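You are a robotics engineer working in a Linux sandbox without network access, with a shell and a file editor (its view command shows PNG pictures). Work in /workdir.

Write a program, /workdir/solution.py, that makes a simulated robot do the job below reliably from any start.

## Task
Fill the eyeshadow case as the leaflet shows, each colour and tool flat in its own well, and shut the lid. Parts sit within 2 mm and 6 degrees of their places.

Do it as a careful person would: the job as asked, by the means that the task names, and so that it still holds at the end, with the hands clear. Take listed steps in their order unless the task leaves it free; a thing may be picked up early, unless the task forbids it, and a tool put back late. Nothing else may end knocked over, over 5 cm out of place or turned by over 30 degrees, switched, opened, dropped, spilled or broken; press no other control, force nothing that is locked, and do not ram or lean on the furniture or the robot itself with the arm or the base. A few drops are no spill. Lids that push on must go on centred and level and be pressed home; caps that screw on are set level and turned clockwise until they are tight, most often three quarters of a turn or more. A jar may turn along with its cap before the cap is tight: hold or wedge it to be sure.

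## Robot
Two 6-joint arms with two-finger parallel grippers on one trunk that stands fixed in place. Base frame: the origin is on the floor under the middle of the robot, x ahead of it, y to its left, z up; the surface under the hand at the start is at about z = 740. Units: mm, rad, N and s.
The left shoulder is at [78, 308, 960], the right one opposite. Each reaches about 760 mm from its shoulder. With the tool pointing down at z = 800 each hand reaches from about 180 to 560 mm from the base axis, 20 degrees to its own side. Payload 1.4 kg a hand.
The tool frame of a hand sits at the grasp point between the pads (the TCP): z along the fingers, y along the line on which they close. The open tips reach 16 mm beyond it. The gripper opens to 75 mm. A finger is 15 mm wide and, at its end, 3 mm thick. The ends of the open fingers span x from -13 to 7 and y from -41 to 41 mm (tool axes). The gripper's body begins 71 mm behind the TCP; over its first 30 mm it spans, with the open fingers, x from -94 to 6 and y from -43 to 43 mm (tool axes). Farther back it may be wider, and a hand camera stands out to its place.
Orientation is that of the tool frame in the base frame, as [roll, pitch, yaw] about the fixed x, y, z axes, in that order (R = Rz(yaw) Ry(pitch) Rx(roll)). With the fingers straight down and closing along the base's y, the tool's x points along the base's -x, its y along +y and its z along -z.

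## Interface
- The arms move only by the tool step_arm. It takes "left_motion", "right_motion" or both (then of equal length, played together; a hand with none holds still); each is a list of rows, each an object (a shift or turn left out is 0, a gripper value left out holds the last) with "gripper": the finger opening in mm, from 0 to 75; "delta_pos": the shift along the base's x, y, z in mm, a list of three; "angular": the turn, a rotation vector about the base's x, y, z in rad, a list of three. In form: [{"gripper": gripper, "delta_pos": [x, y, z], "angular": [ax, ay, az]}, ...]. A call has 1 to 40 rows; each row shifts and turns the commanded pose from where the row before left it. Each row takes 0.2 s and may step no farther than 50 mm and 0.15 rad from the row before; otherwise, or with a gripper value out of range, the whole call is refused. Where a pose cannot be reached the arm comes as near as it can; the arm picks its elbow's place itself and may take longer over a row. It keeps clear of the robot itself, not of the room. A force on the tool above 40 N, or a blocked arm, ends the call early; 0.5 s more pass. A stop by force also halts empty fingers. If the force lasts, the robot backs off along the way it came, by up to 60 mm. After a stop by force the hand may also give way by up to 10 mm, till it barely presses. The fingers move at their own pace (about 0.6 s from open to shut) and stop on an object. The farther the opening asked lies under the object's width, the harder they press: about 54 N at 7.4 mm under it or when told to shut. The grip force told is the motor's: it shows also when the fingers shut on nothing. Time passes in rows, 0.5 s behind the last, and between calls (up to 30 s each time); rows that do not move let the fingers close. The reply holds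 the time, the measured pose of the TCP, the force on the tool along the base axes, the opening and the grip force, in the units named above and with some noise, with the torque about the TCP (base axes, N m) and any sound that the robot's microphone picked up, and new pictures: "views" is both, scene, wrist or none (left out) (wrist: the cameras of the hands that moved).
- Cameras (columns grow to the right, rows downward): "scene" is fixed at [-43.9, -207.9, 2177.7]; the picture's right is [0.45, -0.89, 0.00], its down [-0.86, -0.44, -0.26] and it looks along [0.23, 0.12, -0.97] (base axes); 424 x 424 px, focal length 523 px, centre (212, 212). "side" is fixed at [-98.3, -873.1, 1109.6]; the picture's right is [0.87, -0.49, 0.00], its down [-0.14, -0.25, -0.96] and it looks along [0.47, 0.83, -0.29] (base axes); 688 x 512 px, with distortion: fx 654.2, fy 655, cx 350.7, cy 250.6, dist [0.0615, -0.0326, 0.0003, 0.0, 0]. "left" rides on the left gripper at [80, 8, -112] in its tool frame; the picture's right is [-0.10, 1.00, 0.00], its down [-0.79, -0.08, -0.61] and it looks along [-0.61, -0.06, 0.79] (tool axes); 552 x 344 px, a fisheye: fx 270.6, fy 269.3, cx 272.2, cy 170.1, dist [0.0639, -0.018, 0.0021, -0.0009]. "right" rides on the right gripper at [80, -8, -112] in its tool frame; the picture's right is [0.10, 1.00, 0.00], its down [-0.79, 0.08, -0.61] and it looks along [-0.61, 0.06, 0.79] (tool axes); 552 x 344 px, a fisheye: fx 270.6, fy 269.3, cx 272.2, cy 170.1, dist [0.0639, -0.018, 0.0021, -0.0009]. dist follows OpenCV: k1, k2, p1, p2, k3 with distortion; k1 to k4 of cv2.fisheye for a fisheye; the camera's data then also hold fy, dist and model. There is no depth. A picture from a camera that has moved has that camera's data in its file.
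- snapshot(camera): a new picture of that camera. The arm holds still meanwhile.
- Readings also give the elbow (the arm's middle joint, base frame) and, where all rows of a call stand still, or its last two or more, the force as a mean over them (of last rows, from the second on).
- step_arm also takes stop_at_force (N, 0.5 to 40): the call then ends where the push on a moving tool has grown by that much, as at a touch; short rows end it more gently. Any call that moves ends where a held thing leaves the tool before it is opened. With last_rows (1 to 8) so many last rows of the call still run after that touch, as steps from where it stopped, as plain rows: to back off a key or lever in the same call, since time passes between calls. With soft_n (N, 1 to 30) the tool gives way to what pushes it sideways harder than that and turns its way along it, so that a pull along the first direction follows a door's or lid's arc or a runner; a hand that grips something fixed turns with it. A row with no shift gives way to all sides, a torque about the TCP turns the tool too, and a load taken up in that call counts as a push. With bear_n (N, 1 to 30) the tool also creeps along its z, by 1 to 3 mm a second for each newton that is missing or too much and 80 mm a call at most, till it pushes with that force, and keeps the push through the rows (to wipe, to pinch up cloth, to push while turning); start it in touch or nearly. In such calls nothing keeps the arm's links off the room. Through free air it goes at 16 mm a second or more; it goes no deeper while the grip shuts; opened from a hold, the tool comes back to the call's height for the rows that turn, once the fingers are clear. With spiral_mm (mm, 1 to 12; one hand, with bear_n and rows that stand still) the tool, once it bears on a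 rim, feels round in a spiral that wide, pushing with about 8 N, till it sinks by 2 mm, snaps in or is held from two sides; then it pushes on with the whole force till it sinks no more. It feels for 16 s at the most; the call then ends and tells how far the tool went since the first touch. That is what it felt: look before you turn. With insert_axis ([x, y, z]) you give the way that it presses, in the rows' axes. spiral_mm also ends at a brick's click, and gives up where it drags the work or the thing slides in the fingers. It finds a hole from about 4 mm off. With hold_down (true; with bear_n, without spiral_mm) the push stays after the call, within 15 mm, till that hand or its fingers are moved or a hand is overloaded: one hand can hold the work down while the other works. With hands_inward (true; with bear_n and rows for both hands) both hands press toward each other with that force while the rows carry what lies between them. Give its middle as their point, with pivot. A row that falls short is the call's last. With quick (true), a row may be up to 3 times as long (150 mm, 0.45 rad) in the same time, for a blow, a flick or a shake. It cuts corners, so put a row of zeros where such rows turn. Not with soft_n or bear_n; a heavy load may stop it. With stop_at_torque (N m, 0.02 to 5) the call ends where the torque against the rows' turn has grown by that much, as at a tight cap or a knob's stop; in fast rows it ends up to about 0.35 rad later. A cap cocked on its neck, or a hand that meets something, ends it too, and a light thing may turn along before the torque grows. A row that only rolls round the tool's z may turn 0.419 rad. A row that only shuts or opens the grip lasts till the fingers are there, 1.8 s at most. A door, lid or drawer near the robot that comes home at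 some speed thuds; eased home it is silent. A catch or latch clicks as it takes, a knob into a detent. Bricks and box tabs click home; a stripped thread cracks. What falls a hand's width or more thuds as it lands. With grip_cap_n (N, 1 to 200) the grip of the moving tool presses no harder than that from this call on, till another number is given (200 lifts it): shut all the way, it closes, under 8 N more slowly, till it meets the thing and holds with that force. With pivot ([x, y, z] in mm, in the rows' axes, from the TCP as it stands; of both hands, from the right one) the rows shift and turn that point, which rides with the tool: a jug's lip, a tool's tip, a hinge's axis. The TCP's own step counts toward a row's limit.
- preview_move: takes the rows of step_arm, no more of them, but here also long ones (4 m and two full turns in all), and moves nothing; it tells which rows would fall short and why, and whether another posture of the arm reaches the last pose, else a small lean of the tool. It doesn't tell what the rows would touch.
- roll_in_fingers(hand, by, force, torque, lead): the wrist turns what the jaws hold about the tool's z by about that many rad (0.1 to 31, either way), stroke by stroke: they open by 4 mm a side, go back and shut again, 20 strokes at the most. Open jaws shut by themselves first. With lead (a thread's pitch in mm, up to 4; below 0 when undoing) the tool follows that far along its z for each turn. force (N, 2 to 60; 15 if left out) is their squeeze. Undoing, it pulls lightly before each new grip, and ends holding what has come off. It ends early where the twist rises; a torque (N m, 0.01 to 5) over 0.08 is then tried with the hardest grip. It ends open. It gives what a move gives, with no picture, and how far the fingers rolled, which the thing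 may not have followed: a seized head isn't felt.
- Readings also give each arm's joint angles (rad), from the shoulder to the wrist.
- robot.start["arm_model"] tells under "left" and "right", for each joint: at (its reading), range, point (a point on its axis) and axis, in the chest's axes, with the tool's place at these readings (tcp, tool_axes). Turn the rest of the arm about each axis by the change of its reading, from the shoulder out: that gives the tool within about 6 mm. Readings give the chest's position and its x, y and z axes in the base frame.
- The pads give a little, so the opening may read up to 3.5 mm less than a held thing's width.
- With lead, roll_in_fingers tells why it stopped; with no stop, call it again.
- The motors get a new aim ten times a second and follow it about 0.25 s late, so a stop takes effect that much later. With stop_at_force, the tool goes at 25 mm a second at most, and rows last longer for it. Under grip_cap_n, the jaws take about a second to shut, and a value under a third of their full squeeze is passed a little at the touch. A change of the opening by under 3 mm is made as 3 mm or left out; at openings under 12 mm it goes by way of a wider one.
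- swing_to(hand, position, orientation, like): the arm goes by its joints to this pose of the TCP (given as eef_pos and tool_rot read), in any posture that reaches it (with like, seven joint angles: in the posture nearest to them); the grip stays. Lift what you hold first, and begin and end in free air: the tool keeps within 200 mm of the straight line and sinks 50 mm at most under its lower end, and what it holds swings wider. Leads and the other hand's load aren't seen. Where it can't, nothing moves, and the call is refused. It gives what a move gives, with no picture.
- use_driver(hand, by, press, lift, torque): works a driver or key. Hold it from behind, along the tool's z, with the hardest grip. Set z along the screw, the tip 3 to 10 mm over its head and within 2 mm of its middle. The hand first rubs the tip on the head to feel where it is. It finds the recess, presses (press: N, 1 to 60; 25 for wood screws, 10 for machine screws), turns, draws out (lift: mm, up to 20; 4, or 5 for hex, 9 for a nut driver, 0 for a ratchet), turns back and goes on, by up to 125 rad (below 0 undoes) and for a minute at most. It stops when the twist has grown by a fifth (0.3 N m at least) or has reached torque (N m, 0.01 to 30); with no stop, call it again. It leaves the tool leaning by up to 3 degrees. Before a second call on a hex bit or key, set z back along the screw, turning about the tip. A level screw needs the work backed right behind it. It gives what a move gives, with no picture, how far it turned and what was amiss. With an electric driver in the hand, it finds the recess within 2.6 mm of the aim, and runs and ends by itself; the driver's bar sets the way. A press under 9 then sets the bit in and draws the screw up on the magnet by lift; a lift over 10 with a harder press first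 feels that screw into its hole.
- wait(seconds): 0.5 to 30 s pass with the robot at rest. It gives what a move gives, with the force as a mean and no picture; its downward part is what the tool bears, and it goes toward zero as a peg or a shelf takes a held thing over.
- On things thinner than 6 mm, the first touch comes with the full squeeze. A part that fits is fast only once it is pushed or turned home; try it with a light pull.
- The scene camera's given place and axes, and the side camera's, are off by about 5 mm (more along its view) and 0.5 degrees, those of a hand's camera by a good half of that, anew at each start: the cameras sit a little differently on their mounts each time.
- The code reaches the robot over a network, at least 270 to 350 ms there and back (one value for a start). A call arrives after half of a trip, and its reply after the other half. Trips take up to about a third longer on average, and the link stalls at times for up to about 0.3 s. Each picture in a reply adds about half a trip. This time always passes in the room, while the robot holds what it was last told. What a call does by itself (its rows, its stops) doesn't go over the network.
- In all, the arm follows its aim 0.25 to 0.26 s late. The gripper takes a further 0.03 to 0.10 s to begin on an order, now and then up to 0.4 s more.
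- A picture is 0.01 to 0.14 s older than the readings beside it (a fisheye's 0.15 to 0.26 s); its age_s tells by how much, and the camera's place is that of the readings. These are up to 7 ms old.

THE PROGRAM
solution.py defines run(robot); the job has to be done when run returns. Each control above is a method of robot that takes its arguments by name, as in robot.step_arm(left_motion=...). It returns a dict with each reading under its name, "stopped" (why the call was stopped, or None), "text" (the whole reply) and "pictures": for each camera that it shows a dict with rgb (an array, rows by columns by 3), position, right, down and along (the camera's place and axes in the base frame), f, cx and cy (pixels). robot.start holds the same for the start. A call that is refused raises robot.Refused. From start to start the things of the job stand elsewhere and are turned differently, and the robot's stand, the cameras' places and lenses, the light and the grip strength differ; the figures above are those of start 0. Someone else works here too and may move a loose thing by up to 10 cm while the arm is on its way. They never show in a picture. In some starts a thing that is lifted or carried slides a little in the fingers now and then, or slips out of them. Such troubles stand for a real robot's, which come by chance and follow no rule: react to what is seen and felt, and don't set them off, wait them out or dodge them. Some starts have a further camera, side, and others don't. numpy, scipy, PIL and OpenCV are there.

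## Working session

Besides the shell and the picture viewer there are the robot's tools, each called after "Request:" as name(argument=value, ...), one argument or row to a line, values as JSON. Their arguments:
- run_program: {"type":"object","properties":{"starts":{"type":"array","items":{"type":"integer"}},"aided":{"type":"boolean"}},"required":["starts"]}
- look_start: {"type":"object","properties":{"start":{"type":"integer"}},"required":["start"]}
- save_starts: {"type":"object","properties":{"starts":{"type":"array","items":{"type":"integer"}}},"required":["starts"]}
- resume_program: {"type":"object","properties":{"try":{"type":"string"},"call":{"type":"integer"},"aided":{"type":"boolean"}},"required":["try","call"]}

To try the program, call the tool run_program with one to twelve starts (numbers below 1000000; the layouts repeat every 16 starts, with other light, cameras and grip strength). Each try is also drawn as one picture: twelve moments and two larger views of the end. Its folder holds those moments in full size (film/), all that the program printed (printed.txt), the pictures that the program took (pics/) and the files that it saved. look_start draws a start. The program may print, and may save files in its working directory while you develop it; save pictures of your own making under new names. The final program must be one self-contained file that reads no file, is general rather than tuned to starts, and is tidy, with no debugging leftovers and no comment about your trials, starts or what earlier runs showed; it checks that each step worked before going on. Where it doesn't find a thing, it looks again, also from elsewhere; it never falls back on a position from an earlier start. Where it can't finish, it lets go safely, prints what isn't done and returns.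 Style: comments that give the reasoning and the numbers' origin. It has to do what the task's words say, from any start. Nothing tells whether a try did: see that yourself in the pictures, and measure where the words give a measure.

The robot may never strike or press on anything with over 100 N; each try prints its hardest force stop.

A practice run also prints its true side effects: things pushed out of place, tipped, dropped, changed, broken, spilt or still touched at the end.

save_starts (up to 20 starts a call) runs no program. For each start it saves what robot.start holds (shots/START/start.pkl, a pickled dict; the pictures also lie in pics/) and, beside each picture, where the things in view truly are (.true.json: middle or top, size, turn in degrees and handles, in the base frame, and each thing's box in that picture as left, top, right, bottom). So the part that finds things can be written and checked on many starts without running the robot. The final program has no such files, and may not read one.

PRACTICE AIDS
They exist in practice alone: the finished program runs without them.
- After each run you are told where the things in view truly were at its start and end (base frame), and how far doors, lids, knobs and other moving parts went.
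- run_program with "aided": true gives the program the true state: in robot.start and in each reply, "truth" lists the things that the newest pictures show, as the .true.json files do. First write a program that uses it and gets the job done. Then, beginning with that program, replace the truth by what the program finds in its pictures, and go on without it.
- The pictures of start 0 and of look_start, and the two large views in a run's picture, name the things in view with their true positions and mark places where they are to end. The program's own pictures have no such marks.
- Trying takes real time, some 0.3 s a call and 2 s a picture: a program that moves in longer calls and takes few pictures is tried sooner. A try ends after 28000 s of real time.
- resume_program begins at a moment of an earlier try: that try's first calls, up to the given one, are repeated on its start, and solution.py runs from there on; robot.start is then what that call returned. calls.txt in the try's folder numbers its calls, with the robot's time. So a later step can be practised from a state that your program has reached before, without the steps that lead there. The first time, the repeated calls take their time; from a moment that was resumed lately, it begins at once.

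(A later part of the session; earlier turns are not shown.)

```bash
cd /workdir; grep -v " note " runs/010_start12/log.txt | cut -c1-200 | sed -n 1,90p
```

```text
3 6 station [408.  -62.  759.6] 0.01 ([268.   2.   0.] -0.13) 0.94
21 50 calibrated left 0.38 [-35.     2.05   1.14  -0.91   1.03   0.18   6.76   2.     2.72   0.1   -0.4   -0.43  -0.75   0.21  -4.33  -0.46  -0.04  -0.13]
46 124 calibrated right 0.27 [-6.89 -1.82  0.14 -1.24 -0.06  0.11 -4.35  2.02 -2.68 -0.41 -0.35 -0.1  -1.5  -0.22  3.13  0.01 -0.24  0.44]
54 152 found applicator [ 132.01 -237.18    6.32] [ 0. -0.  1.] -2.30 True 1.00
54 152 plan applicator 0.74 (right (-1 12) 0.56) True
56 160 take [ 132.01 -237.18    6.32] [-1.14  1.48  0.47] [ 0.82  0.   -0.17] 1.00 -0.06
57 163   settle [ 0.85 -1.35  2.26] [ 2.13  1.98  5.59 -5.91 -1.73  1.85] [  5.  11.  16. -18.   9.   6.] [ 0.  1.  1. -1.  0.  0.]
58 166   settle [-0.54 -0.96  0.11] [ 1.29  1.54 -2.66  0.98 -1.73 -3.54] [  4.  12.  11. -14.   8.   1.] [ 0.  1.  1. -1.  0.  0.]
59 167 closed 7.70 42.70 [-0.28 -0.92  0.44]
60 168 held [ 0.41  0.16 10.5 ] [-0.19  0.   -0.98] moved [-0.15  1.5   0.02] [ 0.85 -0.    0.02] grow -0.01 1.00
63 178   settle [ 1.82 -1.79  1.44] [ 3.81  0.99  4.5  -0.05 -0.79  1.62] [  6.  12.  15. -15.   7.   3.] [ 0.  1.  1. -1.  0.  0.]
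64 178 trim [-0.39  0.02  0.3 ]
64 178 held [0.92 0.09 9.38] [-0.21  0.   -0.98] moved [-0.09 -0.72  1.  ] [-0.89  0.    0.08] grow 0.24 1.00
65 182   settle [-0.33 -1.03 -1.02] [-0.05 -2.34 -0.71  1.48 -5.93  0.91] [  4.  17.  16. -25.   4.   5.] [ 0.  1.  1. -1.  0.  0.]
65 182   peck rt [-0.35 -1.09 -1.02] xy [ 0.6  -0.97] tilt [-0.2  0.3] yaw -0.00 tips 0.40
68 187 sits? applicator [ 0.45 -3.09  2.53] [-0.01  1.49 57.28] 0.34 applicator 0.98 0.46 0.98
72 198 found applicator [-65.32  83.25   5.91] [-0.    0.01  1.  ] -3.80 True 0.89
72 198 sits? applicator [ 0.16 -2.63  2.35] [-0.    1.24 57.28] 0.11 applicator 0.88 0.50 1.00
72 198 plan applicator 0.16 (right (-1 0) 0.10) True
74 202 take [-65.32  83.25   5.91] [ 0.23 -0.65  0.97] [-0.57 -0.    0.05] 1.00 0.41
75 205   settle [ 0.15 -0.86  1.25] [ 3.26 -0.46  6.13 -7.05  2.14 -4.84] [  6.   9.  17. -21.   8.   0.] [ 0.  1.  1. -1.  0.  0.]
76 208   settle [ 0.71 -1.04  0.78] [ 3.17 -0.3   4.19 -2.54  1.47 -0.89] [  6.   9.  18. -20.   7.   3.] [ 0.  1.  1. -1.  0.  0.]
77 210   settle [ 0.31 -0.85 -0.6 ] [ 1.85  0.13 -2.67  5.03 -0.24  0.77] [  5.   9.  14. -14.   5.   5.] [ 0.  1.  1. -1.  0.  0.]
78 212 closed 7.70 40.60 [1.09 0.01 0.93]
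79 213 held [ 0.49  0.38 11.23] [-0.  0. -1.] moved [-0.38  0.53  0.13] [0.01 0.   0.63] grow 0.12 1.00
82 220   settle [-0.05 -0.64  0.12] [ 0.91 -0.83  1.59 -2.14 -0.81  2.66] [  4.   8.  16. -17.   7.   7.] [ 0.  1.  1. -1.  0.  0.]
83 221 trim [-0.65  0.4  -0.21]
83 221 held [ 0.88  0.23 10.64] [-0.02  0.   -1.  ] moved [-0.23 -0.38  0.59] [-0.9   0.01  0.71] grow 0.16 1.00
84 224   settle [-0.05  0.3  -1.4 ] [-2.13 -0.54 -5.35  7.84 -3.41  0.34] [  5.  15.  14. -19.   5.   6.] [ 0.  1.  1. -1.  0.  0.]
84 224   peck rt [-0.03  0.27 -1.4 ] xy [-0.22  0.15] tilt [-0.2  0. ] yaw 0.14 tips 2.13
85 226   slide rt [ 1.04 -1.36 -1.15] xy [ 1.71 -0.1 ] tilt [0.2 0.1] yaw 0.04 tips 2.39
86 230   settle [ 0.07 -0.15 -2.95] [  0.93 -10.73   6.71  -0.85   1.01  -2.59] [  3.   5.  26. -28.   5.   2.] [ 0.  1.  1. -1.  0.  0.]
86 230   peck rt [ 0.02 -0.23 -2.95] xy [ 0.19 -0.13] tilt [0.2 0.2] yaw -0.20 tips 0.59
89 235 sits? applicator [ 0.21 -0.91  2.01] [ 0.    0.3  57.29] -0.12 applicator 0.80 0.39 1.00
91 240 found applicator [-64.69  84.8    5.42] [-0. -0.  1.] -3.80 True 0.97
91 240 sits? applicator [-0.2   0.42  1.4 ] [ 0.01  0.95 57.29] -0.42 applicator 0.89 0.50 1.00
91 240 DONE applicator
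93 246 found brush [ 178.63 -234.97    6.52] [0. 0. 1.] -2.30 True 1.95
93 246 plan brush 7.33 (right (-1 24) 6.73) True
95 252 take [ 177.31 -234.97    6.33] [-2.32 -0.43  0.26] [ 0.96  0.   -0.14] 0.95 -0.07
96 255   settle [ 4.34 -0.63  4.64] [-0.35  5.5   5.36  7.74 -2.88 -7.16] [ 1. 15. -2. -7.  5. -5.] [ 0.  1. -0. -1.  0.  0.]
97 258   settle [-0.12 -0.22  1.31] [-0.35  2.87  0.66 -2.77 -2.05 -4.98] [  1.  15.  -4. -14.   5.   0.] [ 0.  1. -0. -1.  0.  0.]
98 260   settle [ 1.77 -0.18  1.09] [-0.35  0.11  2.85  4.22 -1.16 -4.98] [-1. 13. -1. -8.  5. -2.] [ 0.  1. -0. -1.  0.  0.]
99 263   settle [ 3.36 -0.28  1.15] [-0.35 -1.24  3.84 10.73 -1.16 -5.37] [ 1. 12.  1.  1.  4. -5.] [ 0.  1. -0. -1.  0.  0.]
100 265 closed 7.90 40.00 [ 3.64 -0.29  1.44]
101 266 held [ 1.58 -0.02 10.68] [-0.39 -0.   -0.92] moved [0.02 1.   0.01] [ 0.54 -0.    0.51] grow -0.03 0.88
104 275   settle [-3.8   1.17 -2.65] [ -0.41  -7.26   0.04 -10.35   4.83  -0.91] [  3.   5.  13. -20.   8.   1.] [ 0.  1.  1. -1.  0.  0.]
105 276 trim [ 1.19 -1.4   0.7 ]
105 276 held [ 1.82  0.06 10.23] [-0.39  0.   -0.92] moved [-0.05 -0.39  0.32] [0.16 0.   0.68] grow 0.07 0.88
106 279   settle [ 0.71 -1.55 -0.01] [ 5.92 -0.4  -0.52  4.32  3.87 -0.23] [  6.  20.  17. -25.   9.  -0.] [ 0.  1.  1. -1.  0.  0.]
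106 279   peck rt [ 0.75 -1.53  0.  ] xy [ 1.56 -0.66] tilt [-0.  -0.3] yaw -0.29 tips 1.97
107 281   slide rt [ 0.35 -1.05 -1.77] xy [ 0.95 -0.56] tilt [-0.2  0.1] yaw -0.70 tips 0.18
110 287 sits? brush [ 0.71 -0.94  0.86] [-0.   -0.49 57.29] -0.03 brush 1.61 0.15 0.90
110 287 DONE brush
112 291 found pencil [  86.13 -236.31    7.32] [-0. -0.  1.] -2.30 True 0.95
112 291 plan pencil 4.44 (right (-1 0) 0.51) False
114 296 take [  86.13 -236.31    7.32] [-0.4   0.57  0.34] [ 0.2   0.   -0.13] 0.98 0.04
115 300   settle [-0.8  -0.5   1.29] [ 1.08  3.07  0.03 -5.43  0.54 -0.98] [  3.  12.  14. -19.   8.   2.] [ 0.  1.  1. -1.  0.  0.]
116 302   settle [ 0.77 -0.35  0.23] [ 1.08  0.71 -0.27  3.14  0.54  0.61] [  4.  11.  13. -13.   7.   4.] [ 0.  1.  1. -1.  0.  0.]
117 304 closed 7.70 43.30 [ 1.18 -0.39  0.71]
118 305 held [-0.1   0.11  9.63] [-0.  0. -1.] moved [-0.11  0.7   0.08] [-0.18 -0.    0.4 ] grow 0.08 1.00
120 309 put down [ -40.   -231.      1.64] [0.01 0.   1.  ] 0.42
122 317   settle [-0.23  1.17  0.56] [-2.74 -2.13  5.33 -8.35  2.57  1.8 ] [  4.   8.   3. -23.   9.   4.] [ 0.  1. -0. -1.  0.  0.]
128 330 found pencil [ -40.9  -231.36    1.18] [0. 0. 1.] -7.60 True 1.00
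128 330 plan pencil 3.51 (right (-1 0) 0.00) False
130 335 take [ -40.9  -231.36    1.18] [-0.87  0.12 -0.01] [-0.    0.01 -0.18] 1.00 -0.05
131 338   settle [ 2.27 -0.8   0.66] [ 0.61 -0.67  5.87 -0.02 -4.67 -3.77] [  2.   9.   4. -19.   5.  -1.] [ 0.  1. -0. -1.  0.  0.]
132 341   settle [0.64 0.39 0.75] [ 0.61 -2.05  6.86 -7.45  2.5  -3.77] [  4.   7.   5. -26.  10.   0.] [ 0.  1. -0. -1.  0.  0.]
133 344   settle [ 1.96 -0.22  1.09] [ 0.61  4.42  0.18  4.5  -0.08  0.4 ] [  3.  12.  -2. -18.   7.   4.] [ 0.  1. -0. -1.  0.  0.]
134 346   settle [ 3.67 -0.22  0.62] [ 0.61 -0.01  5.88  5.29 -0.08  0.4 ] [  3.  10.   4. -15.   6.   2.] [ 0.  1. -0. -1.  0.  0.]
135 348 closed 7.70 42.30 [ 3.47 -0.09  0.81]
136 349 held [3.95 0.04 9.97] [-0.02  0.   -1.  ] moved [0.63 0.05 0.03] [-0.    0.23  0.26] grow 0.03 1.00
138 353 put down [ -40.   -231.      2.49] [0.03 0.   1.  ] 0.02
140 358   settle [ 1.23 -0.12  0.22] [ 0.39 -1.6   4.34 -0.91 -0.08 -0.34] [  1.   8.   1. -18.   6.   1.] [ 0.  1. -0. -1.  0.  0.]
146 371 found pencil [ -39.12 -230.68    1.1 ] [0. 0. 1.] -7.60 True 1.06
146 371 plan pencil 3.52 (right (-1 0) 0.00) False
148 376 take [ -39.12 -230.68    1.1 ] [-0.48  0.42 -0.12] [-0.    0.24  0.03] 1.00 -0.02
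149 379   settle [ 1.25 -0.72  0.09] [ 3.09 -4.3   7.67 -4.46  2.18  3.17] [  7.   6.   4. -23.  11.   7.] [ 0.  1. -0. -1.  0.  0.]
150 381 closed 7.90 43.30 [ 1.07 -0.68  0.38]
151 382 held [1.01 0.04 9.62] [ 0.01  0.   -1.  ] moved [1.03 0.06 0.08] [ 0.01 -0.56 -0.05] grow 0.06 1.00
153 386 put down [ -40.   -231.      2.25] [-0.02 -0.    1.  ] 0.02
155 390   settle [ 0.6  -0.65  0.96] [ 0.97  1.21  3.09 -3.64 -2.11  0.12] [  4.   9.   0. -23.   6.   3.] [ 0.  1. -0. -1.  0.  0.]
161 404 found pencil [ -39.93 -232.13    1.02] [0. 0. 1.] -7.60 True 1.00
161 404 plan pencil 3.52 (right (-1 0) 0.00) False
163 410 take [ -39.93 -232.13    1.02] [-0.57 -0.08 -0.14] [-0.    0.19 -0.14] 1.00 -0.04
164 413   settle [ 3.46 -1.18  0.14] [ 3.04  0.42  2.89  9.25 -1.89 -1.44] [  5.  10.  -3. -11.   8.   1.] [ 0.  1. -0. -1.  0.  0.]
165 415   settle [ 1.87 -0.55  0.55] [ 1.68 -1.11  5.66 -0.96 -0.61 -1.44] [  4.   9.   1. -17.   9.  -0.] [ 0.  1. -0. -1.  0.  0.]
166 417 closed 7.70 42.60 [ 1.57 -0.12  0.62]
167 418 held [1.86 0.05 9.95] [ 0.01 -0.   -1.  ] moved [0.73 0.05 0.07] [ 0.   -0.45  0.22] grow 0.05 1.00
169 422 put down [ -40.   -231.      1.85] [-0.01 -0.    1.  ] 0.02
```

```bash
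cd /workdir && grep -E "found|plan|peck|slide|sits|DONE|FAILED|LOST|STOP|TEXT|not felt|gone|trim" runs/010_start12/log.txt | cut -c1-170 | awk '/found pearl/{f=1} f' | sed -n 1,125p
```

```text
277 663 found pearl [  90.46 -334.58    1.99] [-0.    0.01  1.  ] -7.60 True 1.49
277 663 plan pearl 1.10 (right (0 14) 0.83) True
286 685 trim [-0.43 -1.78 -0.93]
300 722 found pearl [ -46.03 -252.47    6.56] [ 0.02 -0.22  0.98] -7.60 False 1.88
300 722 plan pearl 4.37 (right (1 -15) 0.30) False
316 762 found pearl [ -28.97 -250.78    1.06] [0. 0. 1.] -7.60 True 1.21
316 762 plan pearl 1.21 (right (0 14) 0.94) True
326 786 trim [-0.75 -1.84 -1.16]
327 789   peck rt [-2.23  1.41 -2.63] xy [-2.62 -0.36] tilt [0.5 0.6] yaw -0.13 tips 0.06
330 794 sits? pearl [-2.84 -0.3   2.86] [ 0.35  0.66 57.29] 0.38 metal 4.24 0.29 0.73
339 823 found pearl [54.72 96.04  5.4 ] [-0. -0.  1.] -3.80 True 3.41
339 823 sits? pearl [-1.03  0.31  1.76] [-0.56 -2.34 57.25] 2.17 pearl 3.43 0.17 0.77
339 823 plan pearl 0.60 (left (2 0) 0.55) True
349 843 trim [-0.06  0.27  0.34]
350 847   peck rt [-0.3   0.53 -2.97] xy [0.07 0.61] tilt [-0.   0.2] yaw -0.10 tips 0.91
353 852 sits? pearl [-0.24  0.54  0.67] [ 0.39 -0.5  57.29] 0.67 pearl 2.93 0.07 0.89
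353 852 DONE pearl
356 862 found champagne [  48.69 -194.48    1.22] [0. 0. 1.] -7.60 True 1.46
356 862 plan champagne 0.47 (right (0 7) 0.35) True
365 882 trim [-0.32 -2.23 -0.77]
366 886   peck rt [ 0.44 -0.68  0.32] xy [ 0.75 -0.32] tilt [-0.1 -0.1] yaw 0.06 tips 3.65
367 888   slide rt [ 0.29 -0.43  0.55] xy [ 0.48 -0.19] tilt [-0.3 -0.2] yaw 0.17 tips 3.81
368 891   peck rt [ 0.83 -0.44  0.37] xy [0.94 0.1 ] tilt [-0.  0.] yaw 0.17 tips 3.75
369 893   slide rt [-1.61 -0.37 -2.  ] xy [-1.12 -1.22] tilt [-0.1 -0. ] yaw 0.17 tips 1.34
372 898 sits? champagne no outline None
418 1036 TEXT (right hand out of reach, approached as far as the arm can: row 17 (row 17: the arm would meet the robot's body; short by 13.0 mm and 0.035 rad))
418 1036 STOPPED None
420 1039 TEXT (right hand out of reach, approached as far as the arm can: row 3 (row 3: the arm would meet the robot's body; short by 7.0 mm and 0.035 rad))
420 1039 STOPPED None
422 1042 TEXT (right hand out of reach, approached as far as the arm can: row 2 (row 2: the arm would meet the robot's body; short by 2.0 mm and 0.07 rad))
422 1042 STOPPED None
424 1044 TEXT (right hand out of reach, approached as far as the arm can: row 2 (row 2: the arm would meet the robot's body; short by 3.0 mm and 0.052 rad))
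424 1044 STOPPED None
426 1047 TEXT (right hand out of reach, approached as far as the arm can: row 2 (row 2: the arm would meet the robot's body; short by 3.0 mm and 0.052 rad))
426 1047 STOPPED None
428 1050 TEXT (right hand out of reach, approached as far as the arm can: row 2 (row 2: the arm would meet the robot's body; short by 3.0 mm and 0.052 rad))
428 1050 STOPPED None
429 1051 found champagne [-182.16   27.12    5.46] [-0.97 -0.22  0.11] -19.60 False 3.77
429 1051 plan champagne 7.98 (right (0 -60) 1.34) False
431 1056 gone None
435 1068 found champagne [51.25 34.27  9.37] [-0. -0.  1.] 0.00 True 3.89
435 1068 plan champagne 0.53 (right (3 0) 0.19) True
440 1082 not felt
444 1089 trim [-0.06 -0.34 -1.09]
444 1089 not felt
445 1093   peck rt [-4.69  0.55  0.65] xy [-4.19 -2.18] tilt [0.7 0. ] yaw -0.11 tips 4.04
446 1095   slide rt [-2.96 -1.51  0.63] xy [-1.6  -2.91] tilt [1.3 0.7] yaw -0.10 tips 3.93
447 1098   peck rt [ 0.11 -0.55 -1.22] xy [ 0.4  -0.39] tilt [ 0.3 -0.1] yaw -0.01 tips 2.27
448 1100   slide rt [ 0.19  0.23 -2.89] xy [0.03 0.29] tilt [-0.5 -0.2] yaw 0.00 tips 0.52
451 1105 sits? champagne no outline None
463 1140 found champagne [55.54 30.19  9.26] [-0.   -0.01  1.  ] 0.00 True 4.50
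463 1140 sits? champagne [-1.   -1.52  2.4 ] [-1.81 -1.32 57.25] -0.38 champagne 4.04 0.01 0.80
463 1140 plan champagne 0.55 (right (0 7) 0.43) True
465 1147 gone None
484 1207 found champagne [53.05 32.28  9.31] [-0.  0.  1.] 0.00 True 3.49
484 1207 sits? champagne [-3.19 -0.64  4.65] [-2.04 -1.75 57.23] 1.01 champagne 3.96 0.01 0.77
484 1207 plan champagne 1.20 (left (0 7) 1.03) True
501 1249 found champagne [53.23 31.87  9.29] [-0.  0.  1.] 0.00 True 3.95
501 1249 sits? champagne [-2.68 -0.87  4.17] [-2.28 -1.08 57.24] 0.78 champagne 3.75 0.02 0.80
501 1249 plan champagne 1.04 (left (0 7) 0.86) True
503 1254 gone None
509 1269 found champagne [53.19 31.49  9.27] [-0.  0.  1.] 0.00 True 3.94
509 1269 sits? champagne [-2.75 -0.81  4.31] [-1.71 -0.92 57.26] 0.57 champagne 4.32 0.01 0.73
509 1269 plan champagne 0.92 (left (0 7) 0.74) True
519 1290 trim [-0.7   0.59 -0.15]
520 1294   peck rt [0.02 1.76 0.08] xy [1.19 1.3 ] tilt [-0.2 -0.5] yaw -0.19 tips 5.15
521 1296   slide rt [0.55 0.34 0.02] xy [ 0.64 -0.11] tilt [-0.4 -0.3] yaw -0.11 tips 5.15
522 1299   peck rt [-0.51 -0.93 -0.83] xy [-1.   -0.36] tilt [ 0.1 -0.2] yaw -0.04 tips 4.39
523 1301   slide rt [-1.25  0.7  -3.39] xy [-0.46  1.35] tilt [ 0.8 -0.1] yaw -0.03 tips 1.90
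526 1306 sits? champagne [-0.98  0.97  1.54] [-2.02 -1.69 57.24] 0.59 champagne 3.69 0.00 0.79
526 1306 DONE champagne
531 1320 found rose [ -72.35 -346.36   -0.29] [-0.01 -0.4   0.91] -19.60 False 2.49
531 1320 plan rose 4.56 (right (3 15) 0.39) False
553 1375 found rose [ -66.32 -288.2     0.78] [ 0. -0.  1.] -7.60 True 2.56
553 1375 plan rose 0.43 (right (1 0) 0.07) True
565 1405 trim [-0.43  0.12 -1.18]
566 1408   peck rt [-0.14 -0.47 -2.07] xy [ 0.09 -0.49] tilt [ 0.3 -0.3] yaw 0.16 tips -0.33
569 1413 sits? rose no outline None
589 1470 found rose [ 54.85 -32.47   8.28] [-0.  0.  1.] 0.00 True 4.62
589 1470 sits? rose [-0.68 -0.91  0.16] [-2.62 -3.23 57.14] -0.33 rose 4.43 0.00 0.77
589 1470 plan rose 1.34 (right (1 0) 0.99) True
591 1475 gone None
597 1492 found rose [ 53.53 -30.36   9.24] [-0.  0.  1.] 0.00 True 3.41
597 1492 sits? rose [-1.85  1.03  2.67] [-1.24  3.24 57.19] -1.76 rose 4.00 0.01 0.71
597 1492 plan rose 0.84 (right (3 0) 0.48) True
599 1498 gone None
603 1510 found rose [ 54.09 -32.65   9.34] [-0.  0.  1.] 0.00 True 3.98
603 1510 sits? rose no outline None
603 1510 plan rose 2.32 (right (1 0) 1.96) True
605 1516 gone None
611 1533 found rose [ 53.83 -30.33   9.14] [-0.01 -0.    1.  ] 0.00 True 2.81
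611 1533 sits? rose [-2.04  1.25  3.61] [-3.75  1.99 57.14] -1.05 rose 2.57 0.01 0.89
611 1533 plan rose 2.33 (right (3 0) 1.97) True
613 1540 gone None
619 1556 found rose [ 55.44 -31.46   6.74] [-0.11 -0.01  0.99] -3.80 False 4.34
619 1556 sits? rose [-1.32 -0.38  2.2 ] [-5.38  1.05 57.03] -1.02 rose 3.93 0.01 0.79
619 1556 plan rose 9.06 (right (0 0) 4.37) False
621 1561 gone None
627 1576 found rose [ 54.6  -32.57   8.23] [-0.01  0.01  1.  ] 0.00 True 3.99
627 1576 sits? rose [-2.7  -1.79  4.76] [-3.12 -1.51 57.19] 0.22 rose 3.33 0.02 0.86
627 1576 plan rose 4.26 (right (0 0) 2.55) True
629 1581 gone None
645 1624 found rose [ 53.9  -30.19   9.08] [-0.01 -0.    1.  ] 0.00 True 2.26
645 1624 sits? rose [-2.68  1.46  4.85] [-2.74  0.66 57.23] -0.55 rose 2.20 0.01 0.95
645 1624 plan rose 2.23 (right (3 0) 1.88) True
647 1631 gone None
657 1660 found rose [ 55.66 -31.53   6.98] [-0.07 -0.02  1.  ] -3.80 False 4.36
657 1660 sits? rose [-1.87  0.13  2.57] [-4.1  -0.25 57.15] -0.29 rose 4.03 0.00 0.75
657 1660 plan rose 6.82 (right (1 0) 2.07) False
659 1667 gone None
659 1667 FAILED rose the rose does not go into its well
663 1678 found bronze [  -5.58 -350.46   -1.15] [ 0.01 -0.39  0.92] -19.60 False 2.40
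663 1678 plan bronze 4.55 (right (3 15) 0.31) False
681 1722 found bronze [ -71.23 -287.3     1.42] [-0.  0.  1.] -7.60 True 2.47
681 1722 plan bronze 0.47 (right (1 0) 0.07) True
693 1752 trim [-0.67 -0.07 -0.51]
694 1756   peck rt [-0.72  0.63 -3.33] xy [-0.89  0.35] tilt [ 0.7 -0.2] yaw -0.01 tips -0.28
697 1761 sits? bronze [-0.37  0.59 -1.66] [-0.8  -0.26 57.29] -0.79 bronze 3.49 -0.00 0.89
699 1766 found bronze [ 56.29 -94.67   5.49] [0. 0. 1.] -3.80 True 1.57
699 1766 sits? bronze [-0.04  0.11 -0.05] [ 1.61  1.52 57.25] -0.81 bronze 1.52 -0.00 0.98
699 1766 DONE bronze
702 1776 found white [  8.52 248.79   1.37] [0. 0. 1.] -7.60 True 2.23
702 1776 plan white 0.08 (left (0 0) 0.07) True
711 1796 trim [0.13 0.65 0.4 ]
712 1799   peck rt [ 2.84  0.15 -0.26] xy [ 2.33 -1.63] tilt [-0.3  0.4] yaw 7.00 tips 2.66
```

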